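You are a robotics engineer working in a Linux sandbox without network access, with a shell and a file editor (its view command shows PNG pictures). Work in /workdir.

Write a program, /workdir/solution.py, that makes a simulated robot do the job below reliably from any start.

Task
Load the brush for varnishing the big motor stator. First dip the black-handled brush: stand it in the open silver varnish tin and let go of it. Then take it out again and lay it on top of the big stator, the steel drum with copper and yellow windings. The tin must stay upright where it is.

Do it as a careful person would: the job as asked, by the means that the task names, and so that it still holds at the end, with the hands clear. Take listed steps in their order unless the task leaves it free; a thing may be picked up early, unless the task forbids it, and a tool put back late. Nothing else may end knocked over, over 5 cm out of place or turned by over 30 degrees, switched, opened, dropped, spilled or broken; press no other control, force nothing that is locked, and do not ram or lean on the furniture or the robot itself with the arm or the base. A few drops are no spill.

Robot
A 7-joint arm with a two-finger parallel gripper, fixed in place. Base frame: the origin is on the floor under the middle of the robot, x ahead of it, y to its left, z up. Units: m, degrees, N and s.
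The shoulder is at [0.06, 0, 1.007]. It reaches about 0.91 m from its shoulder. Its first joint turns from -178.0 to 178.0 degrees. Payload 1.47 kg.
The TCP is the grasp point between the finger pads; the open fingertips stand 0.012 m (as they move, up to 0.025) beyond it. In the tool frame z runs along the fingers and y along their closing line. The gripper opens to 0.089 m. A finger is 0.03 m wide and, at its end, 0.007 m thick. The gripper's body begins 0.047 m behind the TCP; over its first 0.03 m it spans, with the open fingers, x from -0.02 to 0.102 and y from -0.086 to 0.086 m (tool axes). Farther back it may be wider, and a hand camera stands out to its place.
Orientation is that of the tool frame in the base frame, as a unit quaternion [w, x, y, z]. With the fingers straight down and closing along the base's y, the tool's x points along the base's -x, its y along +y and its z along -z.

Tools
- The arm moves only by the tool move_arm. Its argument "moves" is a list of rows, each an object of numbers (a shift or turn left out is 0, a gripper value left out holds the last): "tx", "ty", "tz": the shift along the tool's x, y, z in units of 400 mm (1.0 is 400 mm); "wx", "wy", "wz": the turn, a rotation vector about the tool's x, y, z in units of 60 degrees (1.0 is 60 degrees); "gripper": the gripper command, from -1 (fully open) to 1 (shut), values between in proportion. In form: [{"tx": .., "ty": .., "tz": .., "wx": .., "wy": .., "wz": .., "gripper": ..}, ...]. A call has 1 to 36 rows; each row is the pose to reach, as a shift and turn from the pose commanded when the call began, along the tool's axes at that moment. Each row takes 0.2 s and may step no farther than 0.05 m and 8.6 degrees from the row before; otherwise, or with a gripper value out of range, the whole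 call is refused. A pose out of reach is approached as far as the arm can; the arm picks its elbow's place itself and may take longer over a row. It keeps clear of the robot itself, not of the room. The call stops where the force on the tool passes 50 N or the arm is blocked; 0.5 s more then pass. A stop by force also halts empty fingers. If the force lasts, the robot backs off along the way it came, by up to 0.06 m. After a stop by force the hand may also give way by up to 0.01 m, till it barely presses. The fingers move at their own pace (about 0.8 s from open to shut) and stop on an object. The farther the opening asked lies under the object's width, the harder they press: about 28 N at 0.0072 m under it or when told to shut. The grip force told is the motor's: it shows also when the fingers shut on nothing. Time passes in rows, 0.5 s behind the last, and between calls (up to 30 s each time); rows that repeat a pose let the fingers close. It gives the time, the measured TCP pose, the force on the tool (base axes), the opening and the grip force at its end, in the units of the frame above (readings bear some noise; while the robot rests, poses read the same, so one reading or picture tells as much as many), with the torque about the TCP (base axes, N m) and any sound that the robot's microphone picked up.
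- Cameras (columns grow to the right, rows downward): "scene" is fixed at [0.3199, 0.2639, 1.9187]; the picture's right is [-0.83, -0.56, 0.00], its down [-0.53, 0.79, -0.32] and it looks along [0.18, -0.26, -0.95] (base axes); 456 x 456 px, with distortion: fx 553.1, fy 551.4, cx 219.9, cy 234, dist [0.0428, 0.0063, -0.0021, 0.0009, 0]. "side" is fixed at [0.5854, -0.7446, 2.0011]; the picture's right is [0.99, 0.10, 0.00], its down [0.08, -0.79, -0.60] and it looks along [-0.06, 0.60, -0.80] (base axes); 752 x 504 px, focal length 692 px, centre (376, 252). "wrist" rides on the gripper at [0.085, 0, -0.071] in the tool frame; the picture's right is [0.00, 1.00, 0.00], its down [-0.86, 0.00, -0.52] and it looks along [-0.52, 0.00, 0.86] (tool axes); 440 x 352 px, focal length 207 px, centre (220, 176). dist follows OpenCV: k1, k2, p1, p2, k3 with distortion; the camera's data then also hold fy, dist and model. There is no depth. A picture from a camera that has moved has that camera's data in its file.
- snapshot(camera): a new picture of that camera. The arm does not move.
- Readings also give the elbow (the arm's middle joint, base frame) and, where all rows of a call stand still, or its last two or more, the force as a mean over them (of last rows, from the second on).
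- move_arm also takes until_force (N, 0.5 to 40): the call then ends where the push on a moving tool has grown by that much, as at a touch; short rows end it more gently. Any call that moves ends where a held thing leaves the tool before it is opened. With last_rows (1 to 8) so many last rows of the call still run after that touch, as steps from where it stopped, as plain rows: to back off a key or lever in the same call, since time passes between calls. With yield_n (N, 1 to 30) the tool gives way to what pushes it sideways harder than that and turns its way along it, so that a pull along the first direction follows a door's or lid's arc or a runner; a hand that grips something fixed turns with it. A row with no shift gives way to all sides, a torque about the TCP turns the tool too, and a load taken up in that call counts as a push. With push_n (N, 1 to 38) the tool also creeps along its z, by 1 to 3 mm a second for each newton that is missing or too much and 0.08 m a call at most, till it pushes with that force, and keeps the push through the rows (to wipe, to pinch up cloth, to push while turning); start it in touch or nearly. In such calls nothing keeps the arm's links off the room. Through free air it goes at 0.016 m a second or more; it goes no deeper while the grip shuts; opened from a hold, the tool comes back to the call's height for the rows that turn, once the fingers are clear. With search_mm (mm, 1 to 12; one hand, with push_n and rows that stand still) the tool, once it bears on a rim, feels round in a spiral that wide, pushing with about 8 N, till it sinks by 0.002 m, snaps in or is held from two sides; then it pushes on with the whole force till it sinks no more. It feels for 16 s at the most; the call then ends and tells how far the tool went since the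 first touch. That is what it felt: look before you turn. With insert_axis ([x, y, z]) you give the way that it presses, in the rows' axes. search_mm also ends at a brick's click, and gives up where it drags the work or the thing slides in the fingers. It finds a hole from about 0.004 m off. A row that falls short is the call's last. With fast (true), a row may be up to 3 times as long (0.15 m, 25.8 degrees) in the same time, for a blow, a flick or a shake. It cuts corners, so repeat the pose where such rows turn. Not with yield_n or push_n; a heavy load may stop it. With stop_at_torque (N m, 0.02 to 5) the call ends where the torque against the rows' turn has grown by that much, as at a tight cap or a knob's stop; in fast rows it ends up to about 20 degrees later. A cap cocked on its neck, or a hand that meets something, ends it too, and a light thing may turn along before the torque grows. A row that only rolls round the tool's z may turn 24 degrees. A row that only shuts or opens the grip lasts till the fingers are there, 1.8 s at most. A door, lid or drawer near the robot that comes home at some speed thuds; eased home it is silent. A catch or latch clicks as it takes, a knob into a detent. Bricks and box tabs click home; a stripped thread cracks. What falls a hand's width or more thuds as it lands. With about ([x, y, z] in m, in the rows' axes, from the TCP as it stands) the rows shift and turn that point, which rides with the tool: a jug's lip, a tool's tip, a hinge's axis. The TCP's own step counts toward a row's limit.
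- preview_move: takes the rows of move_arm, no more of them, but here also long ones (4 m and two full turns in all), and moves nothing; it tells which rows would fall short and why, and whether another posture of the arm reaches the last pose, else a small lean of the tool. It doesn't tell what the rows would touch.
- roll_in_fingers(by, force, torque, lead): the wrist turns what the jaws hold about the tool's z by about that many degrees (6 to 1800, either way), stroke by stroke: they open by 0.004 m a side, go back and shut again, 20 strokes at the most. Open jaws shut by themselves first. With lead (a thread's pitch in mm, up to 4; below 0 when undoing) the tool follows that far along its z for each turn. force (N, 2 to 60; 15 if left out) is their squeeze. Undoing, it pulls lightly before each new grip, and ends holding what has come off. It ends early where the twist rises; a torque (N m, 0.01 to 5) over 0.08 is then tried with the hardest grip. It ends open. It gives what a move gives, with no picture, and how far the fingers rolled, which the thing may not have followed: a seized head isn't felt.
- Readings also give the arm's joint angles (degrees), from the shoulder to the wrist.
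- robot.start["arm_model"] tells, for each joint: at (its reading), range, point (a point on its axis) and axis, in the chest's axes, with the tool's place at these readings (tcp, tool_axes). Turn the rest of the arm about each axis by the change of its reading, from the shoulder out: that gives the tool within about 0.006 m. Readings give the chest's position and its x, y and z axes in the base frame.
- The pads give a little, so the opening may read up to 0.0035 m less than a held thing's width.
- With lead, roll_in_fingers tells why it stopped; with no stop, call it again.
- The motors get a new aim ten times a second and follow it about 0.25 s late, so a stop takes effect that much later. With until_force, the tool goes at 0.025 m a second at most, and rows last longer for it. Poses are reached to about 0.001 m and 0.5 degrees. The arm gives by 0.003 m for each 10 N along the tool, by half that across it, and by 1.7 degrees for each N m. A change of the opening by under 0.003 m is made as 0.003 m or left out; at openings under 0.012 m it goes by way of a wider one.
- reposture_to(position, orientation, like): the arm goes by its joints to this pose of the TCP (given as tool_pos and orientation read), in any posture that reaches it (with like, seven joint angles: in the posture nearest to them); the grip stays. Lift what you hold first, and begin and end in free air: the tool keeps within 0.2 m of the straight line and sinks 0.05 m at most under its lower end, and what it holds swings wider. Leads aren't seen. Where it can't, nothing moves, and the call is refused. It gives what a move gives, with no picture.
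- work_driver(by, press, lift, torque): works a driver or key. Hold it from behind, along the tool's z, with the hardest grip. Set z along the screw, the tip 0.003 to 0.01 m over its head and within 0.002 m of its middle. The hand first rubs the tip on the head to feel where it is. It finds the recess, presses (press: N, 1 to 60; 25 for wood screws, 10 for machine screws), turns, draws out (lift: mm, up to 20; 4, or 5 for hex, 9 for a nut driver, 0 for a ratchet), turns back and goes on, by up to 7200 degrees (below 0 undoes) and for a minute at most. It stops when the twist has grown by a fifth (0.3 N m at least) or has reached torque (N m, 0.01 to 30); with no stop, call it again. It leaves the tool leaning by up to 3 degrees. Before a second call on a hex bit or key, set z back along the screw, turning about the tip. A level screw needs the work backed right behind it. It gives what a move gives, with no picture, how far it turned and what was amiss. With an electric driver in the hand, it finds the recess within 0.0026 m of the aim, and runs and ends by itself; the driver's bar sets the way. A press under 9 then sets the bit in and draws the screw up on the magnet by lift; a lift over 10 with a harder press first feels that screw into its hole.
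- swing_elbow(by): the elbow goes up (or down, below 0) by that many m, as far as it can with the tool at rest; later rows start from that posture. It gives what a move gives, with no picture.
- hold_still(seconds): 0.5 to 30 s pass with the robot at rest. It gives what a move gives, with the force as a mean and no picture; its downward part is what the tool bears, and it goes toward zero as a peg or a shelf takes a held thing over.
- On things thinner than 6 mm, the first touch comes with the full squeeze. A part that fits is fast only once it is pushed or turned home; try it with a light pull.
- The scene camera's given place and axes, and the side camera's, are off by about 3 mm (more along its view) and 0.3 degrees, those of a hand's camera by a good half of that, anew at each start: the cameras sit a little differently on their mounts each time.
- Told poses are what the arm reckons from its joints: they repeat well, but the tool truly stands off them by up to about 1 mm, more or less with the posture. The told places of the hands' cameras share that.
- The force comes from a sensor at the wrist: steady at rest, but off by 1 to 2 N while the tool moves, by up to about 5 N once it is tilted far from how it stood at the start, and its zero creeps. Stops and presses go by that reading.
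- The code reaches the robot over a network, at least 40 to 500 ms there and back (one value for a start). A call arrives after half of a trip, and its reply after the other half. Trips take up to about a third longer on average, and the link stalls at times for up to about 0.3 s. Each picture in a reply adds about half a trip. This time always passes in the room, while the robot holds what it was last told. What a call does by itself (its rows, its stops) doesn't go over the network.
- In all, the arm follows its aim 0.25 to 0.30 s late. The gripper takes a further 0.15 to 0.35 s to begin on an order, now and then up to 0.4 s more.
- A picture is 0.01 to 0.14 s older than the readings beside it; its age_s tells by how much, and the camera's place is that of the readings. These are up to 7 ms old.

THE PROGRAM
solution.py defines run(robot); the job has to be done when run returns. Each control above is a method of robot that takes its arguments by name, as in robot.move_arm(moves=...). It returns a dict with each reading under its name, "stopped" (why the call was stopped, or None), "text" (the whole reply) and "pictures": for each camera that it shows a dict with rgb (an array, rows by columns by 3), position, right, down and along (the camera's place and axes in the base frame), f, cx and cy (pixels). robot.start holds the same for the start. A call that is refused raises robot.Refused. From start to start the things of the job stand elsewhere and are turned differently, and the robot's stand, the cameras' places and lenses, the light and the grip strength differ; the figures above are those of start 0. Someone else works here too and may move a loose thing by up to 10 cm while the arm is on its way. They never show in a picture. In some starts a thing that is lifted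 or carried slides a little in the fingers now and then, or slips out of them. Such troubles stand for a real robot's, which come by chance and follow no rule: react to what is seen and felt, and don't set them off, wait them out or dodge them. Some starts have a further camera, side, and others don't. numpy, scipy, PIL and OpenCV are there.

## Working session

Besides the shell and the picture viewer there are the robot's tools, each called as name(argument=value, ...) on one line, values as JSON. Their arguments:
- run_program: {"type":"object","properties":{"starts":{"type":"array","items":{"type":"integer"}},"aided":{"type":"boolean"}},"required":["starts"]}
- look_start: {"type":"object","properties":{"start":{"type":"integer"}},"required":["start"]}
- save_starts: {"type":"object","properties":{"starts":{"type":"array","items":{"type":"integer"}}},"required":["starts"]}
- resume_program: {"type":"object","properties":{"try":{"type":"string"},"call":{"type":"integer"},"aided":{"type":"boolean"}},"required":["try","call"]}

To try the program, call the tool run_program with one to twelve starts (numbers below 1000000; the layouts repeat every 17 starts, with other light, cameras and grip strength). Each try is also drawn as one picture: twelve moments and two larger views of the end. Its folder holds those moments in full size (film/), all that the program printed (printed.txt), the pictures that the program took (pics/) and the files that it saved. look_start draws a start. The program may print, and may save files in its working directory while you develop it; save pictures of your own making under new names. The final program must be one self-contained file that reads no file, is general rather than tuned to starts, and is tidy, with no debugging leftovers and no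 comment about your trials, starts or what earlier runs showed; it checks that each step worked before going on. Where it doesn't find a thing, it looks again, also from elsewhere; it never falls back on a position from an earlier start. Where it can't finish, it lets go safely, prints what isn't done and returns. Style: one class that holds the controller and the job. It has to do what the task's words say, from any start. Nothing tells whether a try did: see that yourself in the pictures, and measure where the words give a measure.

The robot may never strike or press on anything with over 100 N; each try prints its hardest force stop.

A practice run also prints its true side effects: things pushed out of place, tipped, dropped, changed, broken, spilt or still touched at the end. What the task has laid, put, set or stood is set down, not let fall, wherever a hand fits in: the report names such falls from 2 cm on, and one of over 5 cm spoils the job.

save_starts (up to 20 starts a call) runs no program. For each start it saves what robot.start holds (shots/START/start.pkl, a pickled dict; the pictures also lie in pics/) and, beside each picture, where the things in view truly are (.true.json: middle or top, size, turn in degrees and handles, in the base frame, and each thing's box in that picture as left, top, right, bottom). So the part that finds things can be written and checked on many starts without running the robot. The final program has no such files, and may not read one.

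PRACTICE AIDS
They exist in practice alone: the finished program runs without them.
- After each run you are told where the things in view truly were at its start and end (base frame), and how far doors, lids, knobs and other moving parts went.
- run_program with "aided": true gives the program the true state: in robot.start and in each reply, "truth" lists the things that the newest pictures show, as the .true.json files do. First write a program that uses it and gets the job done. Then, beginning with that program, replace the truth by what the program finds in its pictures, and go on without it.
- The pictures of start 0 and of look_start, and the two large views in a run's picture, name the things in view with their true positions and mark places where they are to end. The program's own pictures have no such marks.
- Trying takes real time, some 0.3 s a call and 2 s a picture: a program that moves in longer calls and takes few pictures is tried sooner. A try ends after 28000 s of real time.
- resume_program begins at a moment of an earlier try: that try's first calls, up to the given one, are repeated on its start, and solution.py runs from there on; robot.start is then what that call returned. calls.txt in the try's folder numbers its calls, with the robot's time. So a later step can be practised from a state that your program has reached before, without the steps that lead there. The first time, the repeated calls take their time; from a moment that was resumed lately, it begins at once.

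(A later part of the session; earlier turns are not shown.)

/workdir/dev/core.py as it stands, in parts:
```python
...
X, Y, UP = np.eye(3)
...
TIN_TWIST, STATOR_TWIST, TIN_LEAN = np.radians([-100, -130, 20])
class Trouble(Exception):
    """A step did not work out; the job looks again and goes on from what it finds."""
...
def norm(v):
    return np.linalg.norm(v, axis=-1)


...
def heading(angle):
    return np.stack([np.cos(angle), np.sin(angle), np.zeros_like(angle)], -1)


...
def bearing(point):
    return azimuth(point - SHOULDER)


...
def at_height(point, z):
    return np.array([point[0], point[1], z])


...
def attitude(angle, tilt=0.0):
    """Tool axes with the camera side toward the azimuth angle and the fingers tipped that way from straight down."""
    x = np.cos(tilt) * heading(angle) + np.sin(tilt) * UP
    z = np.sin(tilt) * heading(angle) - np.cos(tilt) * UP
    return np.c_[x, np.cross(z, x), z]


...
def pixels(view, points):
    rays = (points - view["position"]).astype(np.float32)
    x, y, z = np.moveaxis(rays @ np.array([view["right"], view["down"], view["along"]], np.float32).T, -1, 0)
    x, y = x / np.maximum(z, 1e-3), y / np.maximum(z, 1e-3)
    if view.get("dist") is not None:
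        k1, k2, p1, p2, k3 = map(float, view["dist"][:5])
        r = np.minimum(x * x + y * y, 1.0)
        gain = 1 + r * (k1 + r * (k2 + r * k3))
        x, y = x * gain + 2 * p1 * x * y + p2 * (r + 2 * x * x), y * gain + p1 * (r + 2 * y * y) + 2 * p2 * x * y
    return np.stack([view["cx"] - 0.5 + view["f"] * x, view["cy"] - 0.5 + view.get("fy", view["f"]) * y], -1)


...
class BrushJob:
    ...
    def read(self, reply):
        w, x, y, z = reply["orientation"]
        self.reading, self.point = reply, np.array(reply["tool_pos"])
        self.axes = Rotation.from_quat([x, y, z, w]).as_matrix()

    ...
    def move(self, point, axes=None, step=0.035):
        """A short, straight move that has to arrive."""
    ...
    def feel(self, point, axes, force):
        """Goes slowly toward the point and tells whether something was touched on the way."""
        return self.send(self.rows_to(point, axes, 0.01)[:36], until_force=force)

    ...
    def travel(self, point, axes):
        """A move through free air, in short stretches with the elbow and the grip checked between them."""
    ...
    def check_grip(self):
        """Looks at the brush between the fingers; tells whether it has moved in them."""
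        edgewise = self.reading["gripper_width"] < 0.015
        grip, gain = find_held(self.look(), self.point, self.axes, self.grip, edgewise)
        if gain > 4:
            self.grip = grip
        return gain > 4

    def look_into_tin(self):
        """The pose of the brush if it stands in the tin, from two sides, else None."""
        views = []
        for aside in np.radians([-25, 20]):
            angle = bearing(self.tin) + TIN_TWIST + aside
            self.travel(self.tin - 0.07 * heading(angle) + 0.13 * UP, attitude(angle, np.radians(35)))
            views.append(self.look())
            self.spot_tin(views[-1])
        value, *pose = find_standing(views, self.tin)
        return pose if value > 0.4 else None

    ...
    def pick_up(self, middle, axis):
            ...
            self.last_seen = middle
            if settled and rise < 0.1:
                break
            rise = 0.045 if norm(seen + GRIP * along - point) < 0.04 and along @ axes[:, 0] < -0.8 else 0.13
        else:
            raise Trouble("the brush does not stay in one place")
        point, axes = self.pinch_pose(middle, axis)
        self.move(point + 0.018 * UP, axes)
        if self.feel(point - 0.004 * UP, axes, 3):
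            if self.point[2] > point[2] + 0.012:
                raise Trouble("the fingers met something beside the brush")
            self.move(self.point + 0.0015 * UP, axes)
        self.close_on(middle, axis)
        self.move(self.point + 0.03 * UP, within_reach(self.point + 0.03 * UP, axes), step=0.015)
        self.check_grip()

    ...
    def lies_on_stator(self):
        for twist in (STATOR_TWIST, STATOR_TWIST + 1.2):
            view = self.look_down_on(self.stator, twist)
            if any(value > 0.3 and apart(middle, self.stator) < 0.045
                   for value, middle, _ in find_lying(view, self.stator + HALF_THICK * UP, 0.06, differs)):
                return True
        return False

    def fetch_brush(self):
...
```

```bash
cd /workdir/runs; cut -c1-260 011_start1/log.txt
```

```text
0  start t 0.0 p [0.283 0.249 1.27 ] tilt 0 w 0.0887 ez 1.30 j7 -132 | brush [ 0.668 -0.245  0.856] y23.0 t4 rel [-385. -494.  414.]
      find_round: stator_score [0.5959 0.0447 1.034 ] 0.92
      find_round: tin_score [0.3132 0.1525 0.98  ] 0.63
      find_lying: 0.52 [ 0.665 -0.24   0.856] 23 ; 0.16 [0.744 0.043 0.856] -43
      find_lying: 0.21 [0.673 0.095 1.04 ] -40 ; 0.19 [0.639 0.121 1.04 ] -39
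      find_lying: 0.11 [0.296 0.148 0.986] 30 ; 0.11 [0.24  0.117 0.986] 44
4 fetch_brush/pick_up/travel move_ t 6.2 p [0.355 0.229 1.232] tilt 0 w 0.042 ez 1.30 j7 -95 | brush [ 0.668 -0.245  0.856] y23.0 t4 rel [-562.  -89.  375.]
5 fetch_brush/pick_up/travel move_ t 8.6 p [0.434 0.185 1.192] tilt 0 w 0.042 ez 1.30 j7 -53 | brush [ 0.668 -0.245  0.856] y23.0 t4 rel [-380.  308.  335.]
6 fetch_brush/pick_up/travel move_ t 11.0 p [0.506 0.116 1.15 ] tilt 0 w 0.042 ez 1.30 j7 -12 | brush [ 0.668 -0.245  0.856] y23.0 t4 rel [-16. 395. 294.]
7 fetch_brush/pick_up/travel move_ t 13.3 p [0.563 0.026 1.108] tilt 0 w 0.042 ez 1.29 j7 28 | brush [ 0.668 -0.245  0.856] y23.0 t4 rel [217. 195. 251.]
8 fetch_brush/pick_up/travel move_ t 15.7 p [ 0.602 -0.083  1.077] tilt 0 w 0.042 ez 1.28 j7 68 | brush [ 0.668 -0.245  0.856] y23.0 t4 rel [170. -37. 222.]
9 fetch_brush/pick_up/travel move_ t 18.1 p [ 0.614 -0.205  1.077] tilt 0 w 0.042 ez 1.24 j7 105 | brush [ 0.668 -0.245  0.856] y23.0 t4 rel [ -8. -67. 221.]
10 fetch_brush/pick_up/travel move_ t 20.7 p [ 0.612 -0.263  1.006] tilt 0 w 0.042 ez 1.23 j7 121 | brush [ 0.668 -0.245  0.856] y23.0 t4 rel [-58.  -5. 150.]
11 fetch_brush/pick_up/travel move_ t 22.3 p [ 0.611 -0.264  1.006] tilt 0 w 0.042 ez 1.23 j7 121 | brush [ 0.668 -0.245  0.856] y23.0 t4 rel [-59.  -5. 150.]
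      find_lying: 0.50 [ 0.668 -0.247  0.856] 23 ; 0.16 [ 0.583 -0.245  0.856] -49
13 fetch_brush/pick_up move_ t 24.0 p [ 0.614 -0.269  0.921] tilt 0 w 0.042 ez 1.22 j7 119 | brush [ 0.668 -0.245  0.856] y23.0 t4 rel [-60.   1.  65.]
      find_lying: 0.49 [ 0.667 -0.246  0.856] 23 ; 0.11 [ 0.632 -0.3    0.856] 137
15 fetch_brush/pick_up move_ t 25.4 p [ 0.613 -0.268  0.893] tilt 0 w 0.042 ez 1.22 j7 119 | brush [ 0.668 -0.245  0.856] y23.0 t4 rel [-60.   1.  37.]
16 fetch_brush/pick_up/feel move_ t 27.2 p [ 0.614 -0.268  0.874] tilt 0 w 0.042 ez 1.21 j7 118 | brush [ 0.668 -0.245  0.856] y23.0 t4 rel [-59.   0.  18.] STOP stopped in row 3: the force on the tool changed by as much as was asked; the commanded pose now li
17 fetch_brush/pick_up move_ t 28.0 p [ 0.614 -0.268  0.875] tilt 0 w 0.042 ez 1.21 j7 118 | brush [ 0.668 -0.245  0.856] y23.0 t4 rel [-59.   0.  19.]
18 fetch_brush/pick_up move_ t 29.6 p [ 0.614 -0.268  0.875] tilt 0 w 0.02 ez 1.21 j7 118 | brush [ 0.668 -0.245  0.856] y23.0 t3 rel [-59.   0.  19.]
19 fetch_brush/pick_up move_ t 30.7 p [ 0.613 -0.269  0.906] tilt 0 w 0.02 ez 1.22 j7 119 | brush [ 0.668 -0.246  0.886] y23.0 t3 rel [-59.  -0.  19.] est [-58.   0.  19.] -0.1
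      find_held: [-0.9 16.6] 1.8 gain 2.6
21 stand_in_tin/travel move_ t 33.4 p [ 0.597 -0.155  1.089] tilt 0 w 0.02 ez 1.27 j7 119 | brush [ 0.643 -0.118  1.07 ] y38.0 t3 rel [-59.   1.  19.] est [-58.   0.  19.] -0.1
      find_held: [-0.3 17.8] 0.7 gain 3.8
23 stand_in_tin/travel move_ t 36.2 p [0.492 0.049 1.09 ] tilt 0 w 0.02 ez 1.30 j7 116 | brush [0.51  0.105 1.071] y73.0 t3 rel [-59.  -0.  19.] est [-58.   0.  19.] -0.1
      find_held: [ 0.5 18.4] 0.7 gain 3.1
25 stand_in_tin/travel move_ t 38.9 p [0.332 0.148 1.1  ] tilt 0 w 0.02 ez 1.28 j7 107 | brush [0.314 0.205 1.081] y107.0 t3 rel [-60.   1.  19.] est [-58.   0.  19.] -0.1
      find_held: [ 2.7 17.2] 0.7 gain 0.9
27 stand_in_tin/travel move_ t 40.2 p [0.313 0.152 1.111] tilt 0 w 0.02 ez 1.28 j7 105 | brush [0.292 0.207 1.092] y111.0 t3 rel [-59.   1.  19.] est [-58.   0.  19.] -0.1
      find_held: [ 3.4 15.5] 1.5 gain 1.5
29 stand_in_tin/travel move_ t 41.2 p [0.313 0.153 1.11 ] tilt 0 w 0.02 ez 1.28 j7 105 | brush [0.292 0.208 1.091] y111.0 t3 rel [-59.  -0.  19.] est [-58.   0.  19.] -0.1
      find_round: tin_score [0.315  0.1485 0.98  ] 0.67
31 stand_in_tin/travel move_ t 43.8 p [0.325 0.124 1.204] tilt 47 w 0.02 ez 1.30 j7 111 | brush [0.315 0.149 1.148] y111.0 t47 rel [-59.   0.  19.] est [-58.   0.  19.] -0.1
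      find_held: [ 3.5 18. ] 0.5 gain 3.2
33 stand_in_tin/travel move_ t 45.9 p [0.329 0.109 1.17 ] tilt 70 w 0.02 ez 1.30 j7 120 | brush [0.328 0.112 1.108] y110.0 t70 rel [-59.   0.  18.] est [-58.   0.  19.] -0.1
      find_held: [ 1.2 18.6] 1.0 gain 4.9
35 stand_in_tin/travel move_ t 47.0 p [0.329 0.109 1.17 ] tilt 71 w 0.02 ez 1.30 j7 120 | brush [0.328 0.111 1.108] y111.0 t70 rel [-59.   0.  19.] est [-57.   0.  20.] 1.0
36 stand_in_tin move_ t 48.0 p [0.329 0.11  1.17 ] tilt 69 w 0.02 ez 1.30 j7 120 | brush [0.328 0.113 1.108] y111.0 t69 rel [-59.   0.  19.] est [-57.   0.  20.] 1.0
37 stand_in_tin/feel move_ t 54.9 p [0.32  0.134 1.026] tilt 69 w 0.02 ez 1.30 j7 141 | brush [0.319 0.137 0.964] y110.0 t69 rel [-59.   0.  19.] est [-57.   0.  20.] 1.0 STOP stopped in row 16: the force on the tool changed by as much as was asked; the comman
38 stand_in_tin move_ t 55.7 p [0.321 0.134 1.027] tilt 69 w 0.02 ez 1.30 j7 140 | brush [0.319 0.137 0.965] y110.0 t69 rel [-59.   0.  19.] est [-57.   0.  20.] 1.0
39 stand_in_tin move_ t 57.1 p [0.321 0.134 1.027] tilt 69 w 0.0415 ez 1.30 j7 140 | brush [0.317 0.133 0.959] y107.0 t63 rel [-63.   4.  24.]
40 stand_in_tin move_ t 58.1 p [0.301 0.187 1.048] tilt 69 w 0.0415 ez 1.30 j7 143 | brush [0.317 0.133 0.959] y107.0 t63 rel [-63.   4.  85.]
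41 fetch_brush/look_into_tin/travel move_ t 60.5 p [0.314 0.207 1.094] tilt 46 w 0.0415 ez 1.30 j7 142 | brush [0.317 0.133 0.959] y107.0 t63 rel [-46.  12. 146.]
42 fetch_brush/look_into_tin/travel move_ t 62.1 p [0.32  0.217 1.11 ] tilt 35 w 0.0415 ez 1.30 j7 144 | brush [0.317 0.133 0.959] y107.0 t63 rel [-17.  -5. 172.]
43 fetch_brush/look_into_tin/travel move_ t 62.9 p [0.321 0.218 1.109] tilt 35 w 0.0415 ez 1.30 j7 145 | brush [0.317 0.133 0.959] y107.0 t63 rel [-17.  -2. 172.]
      find_round: tin_score [0.3162 0.1476 0.98  ] 0.64
45 fetch_brush/look_into_tin/travel move_ t 65.5 p [0.287 0.208 1.111] tilt 33 w 0.0415 ez 1.30 j7 120 | brush [0.317 0.133 0.959] y107.0 t63 rel [-14.   6. 171.]
46 fetch_brush/look_into_tin/travel move_ t 67.1 p [0.271 0.202 1.109] tilt 35 w 0.0415 ez 1.29 j7 110 | brush [0.317 0.133 0.959] y107.0 t63 rel [-19.   9. 170.]
47 fetch_brush/look_into_tin/travel move_ t 67.9 p [0.271 0.2   1.11 ] tilt 35 w 0.0415 ez 1.29 j7 109 | brush [0.317 0.133 0.959] y107.0 t63 rel [-19.   8. 170.]
      find_round: tin_score [0.3148 0.1484 0.98  ] 0.63
      find_standing: 0.92 [0.3208 0.1269 0.9681] [-0.0884  0.2863 -0.9541] [0.7945 0.598  0.1059]
49 fetch_brush/take_from_tin/travel move_ t 70.7 p [0.28  0.168 1.107] tilt 74 w 0.0415 ez 1.29 j7 131 | brush [0.317 0.133 0.959] y107.0 t63 rel [-128.    8.   90.]
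50 fetch_brush/take_from_tin/travel move_ t 71.7 p [0.28  0.167 1.044] tilt 74 w 0.0415 ez 1.30 j7 140 | brush [0.317 0.133 0.959] y107.0 t63 rel [-69.  -1.  71.]
51 fetch_brush/take_from_tin/travel move_ t 72.5 p [0.28  0.167 1.045] tilt 74 w 0.0415 ez 1.30 j7 140 | brush [0.317 0.133 0.959] y107.0 t63 rel [-69.   0.  71.]
52 fetch_brush/take_from_tin move_ t 73.3 p [0.298 0.145 1.037] tilt 74 w 0.0415 ez 1.30 j7 139 | brush [0.317 0.133 0.959] y107.0 t63 rel [-70.   0.  42.]
53 fetch_brush/take_from_tin/feel move_ t 75.1 p [0.316 0.122 1.028] tilt 74 w 0.0415 ez 1.29 j7 138 | brush [0.317 0.133 0.959] y107.0 t63 rel [-69.   0.  12.]
54 fetch_brush/take_from_tin move_ t 75.9 p [0.316 0.122 1.028] tilt 74 w 0.0415 ez 1.29 j7 138 | brush [0.317 0.133 0.959] y107.0 t63 rel [-69.   0.  12.]
55 fetch_brush/take_from_tin move_ t 77.8 p [0.316 0.122 1.028] tilt 74 w 0.0188 ez 1.29 j7 138 | brush [0.319 0.134 0.96 ] y110.0 t63 rel [-68.  -2.  12.]
56 fetch_brush/take_from_tin move_ t 80.4 p [0.321 0.11  1.171] tilt 74 w 0.0188 ez 1.28 j7 116 | brush [0.324 0.122 1.102] y110.0 t63 rel [-69.  -2.  12.] est [-58.   0.  16.] 0.0
      find_held: [-2.7 16.1] -2.0 gain 3.9
58 lay_on_stator/travel move_ t 83.1 p [0.393 0.096 1.197] tilt 52 w 0.0188 ez 1.29 j7 120 | brush [0.401 0.137 1.142] y94.0 t36 rel [-68.  -2.  12.] est [-58.   0.  16.] 0.0
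      find_held: [-1.4 15.8] 1.4 gain 3.2
60 lay_on_stator/travel move_ t 85.9 p [0.483 0.051 1.128] tilt 25 w 0.0188 ez 1.30 j7 128 | brush [0.506 0.11  1.1  ] y76.0 t6 rel [-68.  -2.  12.] est [-58.   0.  16.] 0.0
      find_held: [13.6 16.8] 50.9 gain 10.7
62 lay_on_stator/travel move_ t 88.6 p [0.54  0.007 1.219] tilt 6 w 0.0188 ez 1.29 j7 121 | brush [0.577 0.065 1.204] y59.0 t16 rel [-69.  -2.  12.] est [-23.   0.  62.] 50.9
      find_held: [ 6.9 16.1] 50.7 gain 19.4
64 lay_on_stator/travel move_ t 91.2 p [ 0.558 -0.01   1.106] tilt 0 w 0.0188 ez 1.29 j7 123 | brush [0.599 0.045 1.092] y53.0 t23 rel [-68.  -2.  13.] est [-30.   0.  61.] 50.7
      find_held: [ 6.5 16.1] 51.8 gain 5.3
66 lay_on_stator/travel move_ t 93.3 p [ 0.556 -0.009  1.107] tilt 0 w 0.0188 ez 1.29 j7 123 | brush [0.598 0.046 1.094] y52.0 t23 rel [-69.  -2.  13.] est [-29.   0.  62.] 51.8
      find_round: stator_score [0.5955 0.0382 1.034 ] 0.30
68 lay_on_stator move_ t 95.6 p [ 0.553 -0.015  1.077] tilt 52 w 0.0183 ez 1.30 j7 83 | brush [0.584 0.027 1.122] y51.0 t63 rel [-68.  -1.  13.] est [-29.   0.  62.] 51.8
      find_held: [-2.4 22.1] 47.0 gain 3.9
70 lay_on_stator/feel move_ t 97.5 p [ 0.553 -0.016  1.062] tilt 52 w 0.0183 ez 1.30 j7 80 | brush [0.585 0.026 1.107] y52.0 t63 rel [-68.  -2.  13.] est [-29.   0.  62.] 51.8 STOP stopped in row 3: the force on the tool changed by as much as was asked; the co
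71 lay_on_stator move_ t 98.3 p [ 0.553 -0.016  1.062] tilt 52 w 0.0183 ez 1.30 j7 81 | brush [0.585 0.026 1.107] y52.0 t63 rel [-68.  -2.  13.] est [-29.   0.  62.] 51.8
72 lay_on_stator move_ t 99.7 p [ 0.553 -0.016  1.062] tilt 52 w 0.042 ez 1.30 j7 81 | brush [0.59  0.057 1.04 ] y55.0 t4 rel [-33.  12.  77.]
73 lay_on_stator move_ t 100.7 p [ 0.552 -0.016  1.103] tilt 52 w 0.042 ez 1.30 j7 87 | brush [0.59  0.057 1.04 ] y55.0 t4 rel [ -1.  11. 103.]
74 lies_on_stator/travel move_ t 103.1 p [0.591 0.038 1.175] tilt 6 w 0.042 ez 1.28 j7 125 | brush [0.59  0.057 1.04 ] y55.0 t4 rel [ -1.  13. 136.]
75 lies_on_stator/travel move_ t 104.1 p [0.596 0.045 1.183] tilt 0 w 0.042 ez 1.26 j7 126 | brush [0.59  0.057 1.04 ] y55.0 t4 rel [ -7.  12. 143.]
76 lies_on_stator/travel move_ t 104.8 p [0.596 0.045 1.185] tilt 0 w 0.042 ez 1.26 j7 126 | brush [0.59  0.057 1.04 ] y55.0 t4 rel [ -7.  12. 145.]
      find_lying: 0.86 [0.591 0.055 1.04 ] 55 ; 0.39 [0.577 0.035 1.04 ] -124
PRINT Done: the brush was stood in the tin and now lies on the stator.
```

```bash
cd /workdir/runs; grep -v "travel move_" 011_start0/log.txt | cut -c1-250 | head -120
```

```text
0  start t 0.0 p [ 0.314 -0.061  1.2  ] tilt 0 w 0.0887 ez 1.24 j7 131 | brush [ 0.61  -0.207  0.856] y-7.0 t4 rel [-295. -147.  344.]
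      find_round: stator_score [0.5619 0.0728 1.034 ] 0.93
      find_round: tin_score [0.2787 0.1815 0.98  ] 0.72
      find_lying: 0.48 [ 0.609 -0.212  0.856] -7 ; 0.14 [ 0.585 -0.202  0.856] 175
      find_lying: 0.21 [0.638 0.12  1.04 ] -39 ; 0.19 [0.603 0.151 1.04 ] -26
      find_lying: 0.07 [0.228 0.118 0.986] 65 ; 0.07 [0.24  0.125 0.986] -47
4 fetch_brush/pick_up/travel swing t 4.9 p [ 0.315 -0.061  1.199] tilt 0 w 0.0887 ez 1.27 j7 154 | brush [ 0.61  -0.207  0.856] y-7.0 t4 rel [-296. -147.  343.] {'out of reach, approached as far as the arm can': 'row 1'}
      find_lying: 0.50 [ 0.608 -0.207  0.856] -7 ; 0.13 [ 0.58  -0.2    0.856] 173
9 fetch_brush/pick_up move_ t 11.6 p [ 0.551 -0.2    0.921] tilt 0 w 0.0419 ez 1.28 j7 168 | brush [ 0.61  -0.207  0.856] y-7.0 t4 rel [-59.  -0.  65.]
      find_lying: 0.48 [ 0.61  -0.207  0.856] -7 ; 0.19 [ 0.6   -0.206  0.856] -7
11 fetch_brush/pick_up move_ t 13.1 p [ 0.552 -0.2    0.894] tilt 0 w 0.0419 ez 1.27 j7 169 | brush [ 0.61  -0.207  0.856] y-7.0 t4 rel [-58.   0.  39.]
12 fetch_brush/pick_up/feel move_ t 14.9 p [ 0.552 -0.199  0.874] tilt 0 w 0.0425 ez 1.27 j7 170 | brush [ 0.61  -0.207  0.856] y-7.0 t4 rel [-58.  -1.  18.] STOP stopped in row 3: the force on the tool changed by as much as was asked; the commanded 
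13 fetch_brush/pick_up move_ t 15.8 p [ 0.552 -0.199  0.875] tilt 0 w 0.0419 ez 1.27 j7 170 | brush [ 0.61  -0.207  0.856] y-7.0 t4 rel [-58.  -0.  19.]
14 fetch_brush/pick_up move_ t 17.2 p [ 0.553 -0.2    0.875] tilt 0 w 0.02 ez 1.27 j7 170 | brush [ 0.61  -0.207  0.856] y-7.0 t4 rel [-58.  -0.  19.]
15 fetch_brush/pick_up move_ t 18.5 p [ 0.552 -0.199  0.905] tilt 0 w 0.02 ez 1.27 j7 169 | brush [ 0.609 -0.207  0.886] y-7.0 t4 rel [-57.  -0.  19.] est [-58.   0.  19.] 0.2
      find_held: [ 3.4 17.4] -0.1 gain 5.0
      find_held: [ 5.4 14.8] 1.1 gain -0.2
      find_held: [ 4.5 16.3] 0.2 gain 0.4
      find_held: [ 4.8 16. ] 0.6 gain 1.0
23 stand_in_tin/travel swing t 29.0 p [0.279 0.181 1.11 ] tilt 0 w 0.02 ez 1.27 j7 94 | brush [0.251 0.231 1.091] y120.0 t4 rel [-57.  -0.  19.] est [-55.   0.  17.] -0.1 {'out of reach, approached as far as the arm can': 'row 1'}
      find_held: [ 5.6 15.2] 0.5 gain 0.7
      find_round: tin_score [0.2775 0.1855 0.98  ] 0.67
      find_held: [9.2 9.5] 3.3 gain 2.8
30 stand_in_tin/travel swing t 35.3 p [0.293 0.16  1.2  ] tilt 47 w 0.02 ez 1.29 j7 107 | brush [0.28  0.182 1.145] y120.0 t47 rel [-58.   0.  19.] est [-55.   0.  17.] -0.1 {'out of reach, approached as far as the arm can': 'row 1'}
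      find_held: [ 5.7 15.3] 0.6 gain 0.9
34 stand_in_tin move_ t 39.3 p [0.299 0.149 1.166] tilt 70 w 0.02 ez 1.29 j7 116 | brush [0.298 0.151 1.106] y121.0 t70 rel [-57.  -0.  19.] est [-55.   0.  17.] -0.1
35 stand_in_tin/feel move_ t 46.1 p [0.286 0.17  1.025] tilt 70 w 0.02 ez 1.30 j7 139 | brush [0.285 0.172 0.965] y120.0 t70 rel [-57.  -0.  19.] est [-55.   0.  17.] -0.1 STOP stopped in row 16: the force on the tool changed by as much as was asked;
36 stand_in_tin move_ t 46.9 p [0.286 0.17  1.026] tilt 70 w 0.02 ez 1.30 j7 139 | brush [0.285 0.171 0.966] y120.0 t71 rel [-57.   0.  19.] est [-55.   0.  17.] -0.1
37 stand_in_tin move_ t 48.4 p [0.286 0.17  1.026] tilt 70 w 0.0416 ez 1.30 j7 139 | brush [0.283 0.172 0.959] y118.0 t63 rel [-64.   1.  20.]
38 stand_in_tin move_ t 49.5 p [0.257 0.219 1.047] tilt 70 w 0.0416 ez 1.30 j7 143 | brush [0.283 0.172 0.959] y118.0 t63 rel [-64.   2.  80.]
      find_round: tin_score [0.2779 0.1854 0.98  ] 0.71
      find_round: tin_score [0.2766 0.1859 0.98  ] 0.74
      find_standing: 0.90 [0.2858 0.1652 0.9675] [-0.1535  0.2785 -0.9481] [ 0.9373  0.345  -0.0505]
47 fetch_brush/take_from_tin/travel swing t 62.3 p [0.223 0.23  1.11 ] tilt 35 w 0.0416 ez 1.29 j7 119 | brush [0.283 0.172 0.959] y118.0 t63 rel [-18.   7. 171.] {'out of reach, approached as far as the arm can': 'row 1'}
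51 fetch_brush/take_from_tin move_ t 68.6 p [0.28  0.19  1.036] tilt 72 w 0.0416 ez 1.30 j7 144 | brush [0.283 0.172 0.959] y118.0 t63 rel [-68.  -0.  41.]
52 fetch_brush/take_from_tin/feel move_ t 70.4 p [0.29  0.163 1.027] tilt 72 w 0.0416 ez 1.30 j7 143 | brush [0.283 0.172 0.959] y118.0 t63 rel [-68.  -0.  11.]
53 fetch_brush/take_from_tin move_ t 71.3 p [0.289 0.164 1.027] tilt 71 w 0.0416 ez 1.30 j7 143 | brush [0.283 0.172 0.959] y118.0 t63 rel [-68.  -0.  13.]
54 fetch_brush/take_from_tin move_ t 72.7 p [0.289 0.164 1.027] tilt 71 w 0.0196 ez 1.30 j7 143 | brush [0.282 0.172 0.959] y117.0 t63 rel [-68.   1.  12.]
55 fetch_brush/take_from_tin move_ t 75.4 p [0.298 0.153 1.171] tilt 71 w 0.0196 ez 1.30 j7 126 | brush [0.29  0.161 1.103] y117.0 t63 rel [-68.   1.  12.] est [-57.   0.  17.] 0.4
      find_held: [-2.7 14.4] -5.4 gain 20.3
      find_held: [-2.8 14.4] -6.0 gain 0.0
      find_held: [ 4.8 17.7] 50.1 gain 7.4
      find_held: [ 0.4 12.5] -6.7 gain 10.5
      find_held: [-0.  11.4] -7.8 gain 3.3
      find_round: stator_score [0.5613 0.0718 1.034 ] 0.25
67 lay_on_stator move_ t 88.3 p [0.527 0.018 1.075] tilt 6 w 0.0196 ez 1.30 j7 126 | brush [0.561 0.074 1.055] y59.0 t9 rel [-68.   1.  12.] est [-57.   0.   6.] -6.7
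      find_held: [ 5.8 15.5] 50.4 gain 6.8
PRINT Trying again: the brush slid in the fingers
      find_held: [ 8.4 14.9] 49.5 gain 2.3
      find_held: [ 5.8 16.9] 49.5 gain 3.2
      find_held: [-1.5 12.5] -7.1 gain 8.5
      find_held: [-0.9 12.5] -7.0 gain 0.3
      find_round: tin_score [0.2777 0.1855 0.98  ] 0.70
      find_held: [0.4 8.6] -3.1 gain 2.5
      find_held: [-1.1 12.2] -4.3 gain 3.5
84 stand_in_tin move_ t 105.7 p [0.302 0.144 1.168] tilt 77 w 0.0196 ez 1.30 j7 123 | brush [0.301 0.146 1.099] y121.0 t70 rel [-68.  -0.  13.] est [-59.   0.   5.] -7.1
85 stand_in_tin/feel move_ t 112.2 p [0.289 0.165 1.033] tilt 77 w 0.0196 ez 1.30 j7 143 | brush [0.285 0.169 0.965] y124.0 t66 rel [-68.   1.  10.] est [-59.   0.   5.] -7.1 STOP stopped in row 15: the force on the tool changed by as much as was ask
86 stand_in_tin move_ t 113.1 p [0.289 0.165 1.034] tilt 77 w 0.0196 ez 1.30 j7 143 | brush [0.285 0.17  0.966] y123.0 t66 rel [-68.   1.   9.] est [-59.   0.   5.] -7.1
87 stand_in_tin move_ t 114.3 p [0.289 0.165 1.034] tilt 77 w 0.0425 ez 1.30 j7 143 | brush [0.288 0.176 0.959] y129.0 t63 rel [-76.  -5.   7.]
88 stand_in_tin move_ t 115.4 p [0.26  0.215 1.048] tilt 77 w 0.0425 ez 1.30 j7 145 | brush [0.288 0.176 0.959] y129.0 t63 rel [-76.  -5.  67.]
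      find_round: tin_score [0.2778 0.1859 0.98  ] 0.74
      find_round: tin_score [0.2775 0.1862 0.98  ] 0.72
      find_standing: 0.91 [0.294  0.1677 0.9693] [-0.1764  0.201  -0.9636] [0.7131 0.7008 0.0156]
100 fetch_brush/take_from_tin move_ t 131.8 p [0.273 0.187 1.037] tilt 74 w 0.0425 ez 1.30 j7 137 | brush [0.288 0.176 0.959] y129.0 t63 rel [-70.  -2.  39.]
101 fetch_brush/take_from_tin/feel move_ t 133.6 p [0.293 0.168 1.029] tilt 74 w 0.0425 ez 1.30 j7 137 | brush [0.288 0.176 0.959] y129.0 t63 rel [-70.  -1.  10.]
102 fetch_brush/take_from_tin move_ t 134.4 p [0.293 0.166 1.029] tilt 75 w 0.0425 ez 1.30 j7 137 | brush [0.288 0.176 0.959] y129.0 t63 rel [-71.  -2.   8.]
103 fetch_brush/take_from_tin move_ t 135.9 p [0.293 0.167 1.03 ] tilt 75 w 0.02 ez 1.30 j7 137 | brush [0.288 0.177 0.96 ] y129.0 t63 rel [-70.  -3.   8.]
104 fetch_brush/take_from_tin move_ t 138.6 p [0.298 0.162 1.172] tilt 75 w 0.02 ez 1.29 j7 115 | brush [0.294 0.171 1.102] y129.0 t63 rel [-71.  -2.  10.] est [-58.   0.  16.] -0.3
      find_held: [-4.7 11.9] -3.2 gain 18.8
      find_held: [-4.4 11.9] -4.2 gain 0.1
      find_held: [ 6.3 14. ] 48.6 gain 1.8
      find_held: [-3.9 11.6] -4.1 gain 0.3
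      find_held: [-4.7 11.9] -3.4 gain 0.2
      find_round: stator_score [0.5575 0.0748 1.034 ] 0.24
116 lay_on_stator move_ t 150.7 p [0.525 0.013 1.074] tilt 3 w 0.02 ez 1.30 j7 126 | brush [0.564 0.071 1.061] y56.0 t10 rel [-71.  -2.   9.] est [-63.   0.   9.] -3.2
      find_held: [ 3.3 14.8] 49.1 gain 6.3
PRINT Trying again: the brush slid in the fingers
      find_held: [ 5.3 14.4] 48.3 gain 1.9
      find_held: [ 3.7 14.8] 49.1 gain 0.7
      find_held: [ 3.2 15.1] 49.4 gain 0.9
      find_round: tin_score [0.2773 0.1854 0.98  ] 0.69
      find_held: [18.2 16.2] 56.0 gain 2.3
129 stand_in_tin move_ t 163.8 p [0.303 0.141 1.177] tilt 21 w 0.02 ez 1.28 j7 106 | brush [0.273 0.196 1.143] y119.0 t12 rel [-71.  -2.  10.] est [-35.   0.  59.] 49.1
130 stand_in_tin/feel move_ t 171.3 p [0.289 0.166 1.018] tilt 21 w 0.02 ez 1.28 j7 117 | brush [0.259 0.222 0.987] y118.0 t10 rel [-70.  -2.   7.] est [-35.   0.  59.] 49.1 STOP stopped in row 17: the force on the tool changed by as much as was aske
131 stand_in_tin move_ t 172.2 p [0.289 0.166 1.019] tilt 21 w 0.02 ez 1.28 j7 117 | brush [0.259 0.222 0.988] y118.0 t10 rel [-71.  -2.   7.] est [-35.   0.  59.] 49.1
132 stand_in_tin move_ t 173.4 p [0.289 0.166 1.019] tilt 21 w 0.0419 ez 1.28 j7 117 | brush [0.156 0.239 0.864] y68.0 t14 rel [-176.   78.  100.]
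133 stand_in_tin move_ t 174.5 p [0.278 0.184 1.075] tilt 21 w 0.0419 ez 1.28 j7 117 | brush [0.142 0.245 0.857] y58.0 t3 rel [-190.   87.  162.]
      find_round: tin_score [0.2772 0.1859 0.98  ] 0.82
      find_round: tin_score [0.2772 0.1849 0.98  ] 0.79
      find_standing: 0.20 [0.2572 0.1887 0.967 ] [ 0.3237  0.0665 -0.9438] [-0.836  -0.447  -0.3182]
      find_lying: 0.14 [0.264 0.203 0.856] -39 ; 0.12 [0.743 0.064 0.856] 169
      find_lying: 0.20 [0.638 0.12  1.04 ] -39 ; 0.19 [0.604 0.151 1.04 ] -25
      find_lying: 0.17 [0.27  0.2   0.986] -49 ; 0.12 [0.227 0.247 0.986] -49
      find_lying: 0.31 [0.14  0.249 0.856] 60 ; 0.20 [0.169 0.272 0.856] 43
      find_lying: 0.14 [0.644 0.037 1.04 ] -161 ; 0.14 [0.652 0.072 1.04 ] 139
      find_lying: 0.21 [0.212 0.152 0.986] 43 ; 0.13 [0.209 0.153 0.986] 64
148 fetch_brush/pick_up/travel swing t 200.1 p [0.145 0.216 1.092] tilt 12 w 0.0419 ez 1.25 j7 -51 | brush [0.142 0.245 0.857] y58.0 t3 rel [ 66.  26. 226.] {'out of reach, approached as far as the arm can': 'row 1'}
150 fetch_brush/pick_up/travel swing t 204.0 p [0.127 0.208 1.092] tilt 6 w 0.0419 ez 1.24 j7 -109 | brush [0.142 0.245 0.857] y58.0 t3 rel [ -8.  52. 232.] {'out of reach, approached as far as the arm can': 'row 1'}
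152 fetch_brush/pick_up/travel swing t 207.5 p [0.11  0.199 1.088] tilt 0 w 0.0419 ez 1.22 j7 -150 | brush [0.142 0.245 0.857] y58.0 t3 rel [-55.  -4. 232.] {'out of reach, approached as far as the arm can': 'row 1'}
      find_lying: 0.40 [0.142 0.245 0.856] 58 ; 0.21 [0.147 0.185 0.856] 138
      find_lying: 0.04 [0.21  0.147 0.986] 30 ; 0.02 [0.3   0.182 0.986] 9
156 fetch_brush/pick_up move_ t 211.8 p [0.111 0.196 0.921] tilt 0 w 0.0425 ez 1.20 j7 -149 | brush [0.142 0.245 0.857] y58.0 t3 rel [-59.  -0.  64.]
      find_lying: 0.37 [0.142 0.245 0.856] 58 ; 0.15 [0.153 0.263 0.856] 59
      find_lying: 
158 fetch_brush/pick_up move_ t 213.3 p [0.111 0.196 0.894] tilt 0 w 0.0419 ez 1.20 j7 -149 | brush [0.142 0.245 0.857] y58.0 t3 rel [-58.  -0.  37.]
159 fetch_brush/pick_up/feel move_ t 214.8 p [0.111 0.195 0.872] tilt 0 w 0.0419 ez 1.21 j7 -148 | brush [0.142 0.245 0.857] y58.0 t3 rel [-59.   1.  15.]
160 fetch_brush/pick_up move_ t 216.8 p [0.112 0.195 0.872] tilt 0 w 0.02 ez 1.21 j7 -149 | brush [0.142 0.245 0.857] y58.0 t3 rel [-58.   1.  15.]
161 fetch_brush/pick_up move_ t 218.1 p [0.112 0.196 0.902] tilt 0 w 0.02 ez 1.20 j7 -149 | brush [0.142 0.246 0.887] y58.0 t3 rel [-58.   1.  16.] est [-58.   0.  16.] 0.2
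      find_held: [ 0.2 15.6] -1.2 gain 7.0
      find_held: [ 3.6 14. ] -0.6 gain 6.9
      find_held: [ 5.4 12.2] -0.1 gain 0.4
      find_held: [ 3.8 14.4] -0.9 gain 0.1
      find_held: [ 4.7 11.3] 0.5 gain 2.5
      find_held: [ 5.5 11.2] 0.4 gain 1.3
      find_held: [ 6.2 10.4] 0.2 gain 1.8
      find_held: [6.4 9.4] 1.0 gain 2.2
      find_held: [ 7.2 12.6] -0.9 gain 2.3
      find_round: stator_score [0.5595 0.0763 1.034 ] 0.31
181 lay_on_stator move_ t 242.1 p [0.53  0.02  1.076] tilt 1 w 0.02 ez 1.30 j7 125 | brush [0.56  0.069 1.06 ] y59.0 t3 rel [-58.   0.  15.] est [-54.   0.  13.] -0.6
      find_held: [ 5.9 11. ] 0.5 gain 2.4
```

```bash
cd /workdir/dev; cat > rec.py <<'EOF'
import pickle, numpy as np, cv2, importlib, core
from core import *
np.set_printoptions(precision=4, suppress=True, linewidth=200)
def load(run):
    r=pickle.load(open(f'../runs/{run}/rec.pkl','rb'))
    return r
def pic(e,cam='wrist'):
    p=dict(e['pics'][cam]); p['rgb']=cv2.imdecode(p['rgb'],1); 
    for k in('position','right','down','along'): p[k]=np.array(p[k])
    return p
def sheet(ims,cols,out,scale=1):
    ims=[cv2.resize(i,None,fx=scale,fy=scale,interpolation=cv2.INTER_CUBIC) if scale!=1 else i for i in ims]
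    h=max(i.shape[0] for i in ims); w=max(i.shape[1] for i in ims); rows=-(-len(ims)//cols)
    S=np.zeros((rows*h,cols*w,3),np.uint8)
    for k,i in enumerate(ims): S[k//cols*h:k//cols*h+i.shape[0],k%cols*w:k%cols*w+i.shape[1]]=i
    cv2.imwrite(out,S[...,::-1])
def label(im,t):
    im=im.copy(); cv2.putText(im,t,(3,14),0,0.45,(255,0,0),1); return im
EOF
python -c "
from rec import *
r=load('011_start1')
for e in r: print(e['n'],e['name'],list(e['pics']),end='; ')
print(r[20]['truth'])
ims=[label(pic(r[n])['rgb'],str(n)) for n in (20,26,34,44,48,57,59,61,67)]
sheet(ims,3,'c1.png')
"
```

```text
0 start ['scene', 'wrist', 'side']; 1 snapshot ['scene']; 2 snapshot ['scene']; 3 snapshot ['scene']; 4 move_arm []; 5 move_arm []; 6 move_arm []; 7 move_arm []; 8 move_arm []; 9 move_arm []; 10 move_arm []; 11 move_arm []; 12 snapshot ['wrist']; 13 move_arm []; 14 snapshot ['wrist']; 15 move_arm []; 16 move_arm []; 17 move_arm []; 18 move_arm []; 19 move_arm []; 20 snapshot ['wrist']; 21 move_arm []; 22 snapshot ['wrist']; 23 move_arm []; 24 snapshot ['wrist']; 25 move_arm []; 26 snapshot ['wrist']; 27 move_arm []; 28 snapshot ['wrist']; 29 move_arm []; 30 snapshot ['wrist']; 31 move_arm []; 32 snapshot ['wrist']; 33 move_arm []; 34 snapshot ['wrist']; 35 move_arm []; 36 move_arm []; 37 move_arm []; 38 move_arm []; 39 move_arm []; 40 move_arm []; 41 move_arm []; 42 move_arm []; 43 move_arm []; 44 snapshot ['wrist']; 45 move_arm []; 46 move_arm []; 47 move_arm []; 48 snapshot ['wrist']; 49 move_arm []; 50 move_arm []; 51 move_arm []; 52 move_arm []; 53 move_arm []; 54 move_arm []; 55 move_arm []; 56 move_arm []; 57 snapshot ['wrist']; 58 move_arm []; 59 snapshot ['wrist']; 60 move_arm []; 61 snapshot ['wrist']; 62 move_arm []; 63 snapshot ['wrist']; 64 move_arm []; 65 snapshot ['wrist'];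 66 move_arm []; 67 snapshot ['wrist']; 68 move_arm []; 69 snapshot ['wrist']; 70 move_arm []; 71 move_arm []; 72 move_arm []; 73 move_arm []; 74 move_arm []; 75 move_arm []; 76 move_arm []; 77 snapshot ['wrist']; {'varnish brush': {'name': 'varnish brush', 'centre': [0.668, -0.246, 0.886], 'size': [0.151, 0.027, 0.012], 'yaw': 23.0, 'tilt': 3, 'foot_top_z': [0.879, 0.893], 'n': 20}, 'large motor stator': {'name': 'large motor stator', 'centre': [0.599, 0.044, 0.944], 'size': [0.242, 0.193, 0.182], 'yaw': -38.0, 'tilt': 0, 'foot_top_z': [0.853, 1.035], 'n': 20}, 'varnish tin': {'name': 'varnish tin', 'centre': [0.314, 0.148, 0.915], 'size': [0.087, 0.087, 0.13], 'yaw': -120.0, 'tilt': 0, 'foot_top_z': [0.85, 0.98], 'n': 8}, 'varnish brush bristles': {'name': 'varnish brush bristles', 'centre': [0.754, -0.21, 0.886], 'moves': 'turns', 'axis': [-0.39, 0.92, 0.05], 'pivot': [0.737, -0.217, 0.886], 'now': 0.2, 'shut_open': [-40.0, 40.0], 'n': 20}}
```

View /workdir/dev/c1.png

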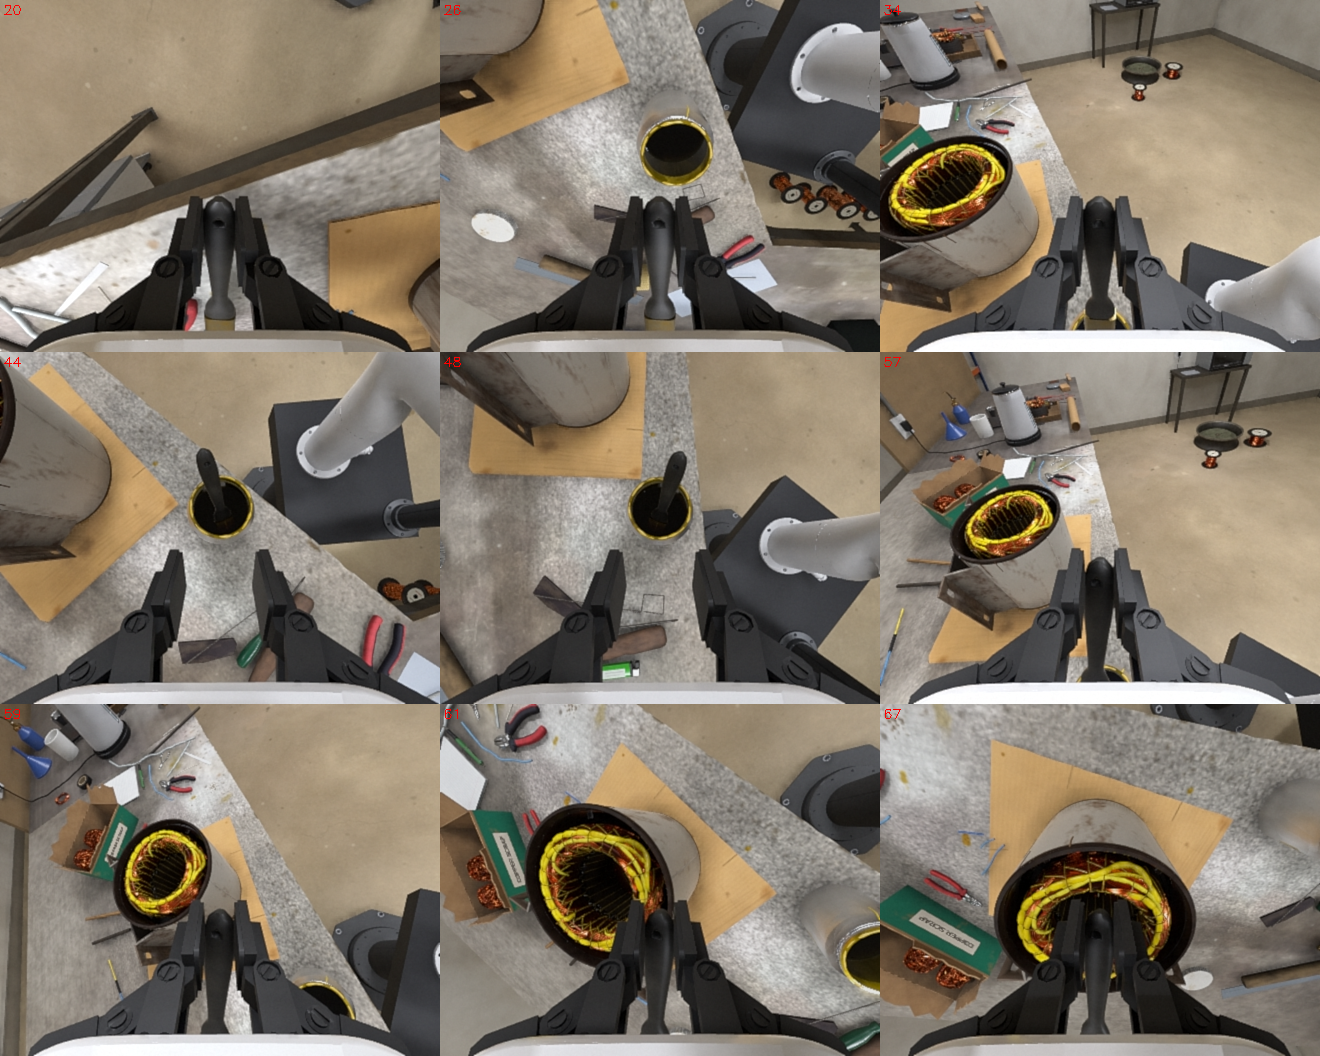

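```bash
cd /workdir/dev; python - <<'EOF'
s=open('core.py').read()
s=s.replace("""        for aside in np.radians([-25, 20]):
            angle = bearing(self.tin) + TIN_TWIST + aside
            self.travel(self.tin - 0.07 * heading(angle) + 0.13 * UP, attitude(angle, np.radians(35)))
""","""        for aside in (-0.06, 0.06):
            axes = attitude(bearing(self.tin) + TIN_TWIST, np.radians(35))
            self.travel(self.tin - 0.09 * heading(bearing(self.tin) + TIN_TWIST) + 0.13 * UP + aside * axes[:, 1], axes)
""")
s=s.replace("""        if gain > 4:
            self.grip = grip
        return gain > 4
""","""        return False
""")
s=s.replace("""        if self.feel(point - 0.004 * UP, axes, 3):
            if self.point[2] > point[2] + 0.012:
                raise Trouble("the fingers met something beside the brush")
            self.move(self.point + 0.0015 * UP, axes)
""","""        self.feel(point - 0.007 * UP, axes, 3)
        if self.point[2] > point[2] + 0.012:
            raise Trouble("the fingers met something beside the brush")
        self.move(at_height(point, max(self.point[2] + 0.0015, point[2] - 0.002)), axes)
""")
open('core.py','w').write(s)
EOF
cat core.py tail.py > ../solution.py
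cat > ls.py <<'EOF'
import sys,re,glob
# compact summary of logs: prints, stops, and changes of the true in-hand pose / true positions
import numpy as np, pickle
for d in sorted(glob.glob(f'../runs/{sys.argv[1]}*'),key=lambda s:int(s.split('start')[1])):
    try: L=open(d+'/log.txt').read().split('\n')
    except: print(d,'no log'); continue
    out=[]; last=None; lastpos=None; minez=9; t=0
    for l in L:
        if l.startswith('PRINT'): out.append(l[6:60] if not l.startswith('PRINT Done') else 'Done')
        m=re.match(r'(\d+) (\S*) (\S+) t (\S+) .* w (\S+) ez (\S+)',l)
        if not m: continue
        minez=min(minez,float(m[6])); t=m[4]
        r=re.search(r'brush \[(.*?)\].*rel \[(.*?)\]',l)
        if 'STOP' in l and 'as much as was' not in l: out.append(f'#{m[1]} '+l[l.index('STOP'):][:70])
        if 'heard' in l: out.append(f'#{m[1]} '+l[l.index('heard'):][:50])
        if not r: continue
        pos=np.array(r[1].split(),float); rel=np.array(r[2].split(),float)
        if ' est ' in l:
            if last is None: out.append(f'hold{rel.astype(int)}')
            elif np.linalg.norm(rel-last)>2.5: out.append(f'#{m[1]} {m[2].split("/")[-2:]} SLIDE{rel.astype(int)}')
            last=rel; lastpos=None
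        else:
            if lastpos is not None and np.linalg.norm(pos-lastpos)>0.006: out.append(f'#{m[1]} MOVED{(1000*(pos-lastpos)).astype(int)}')
            last=None; lastpos=pos
    print(d[8:],f't{t} ez{minez}','; '.join(out))
EOF
```

```text
(no output)
```

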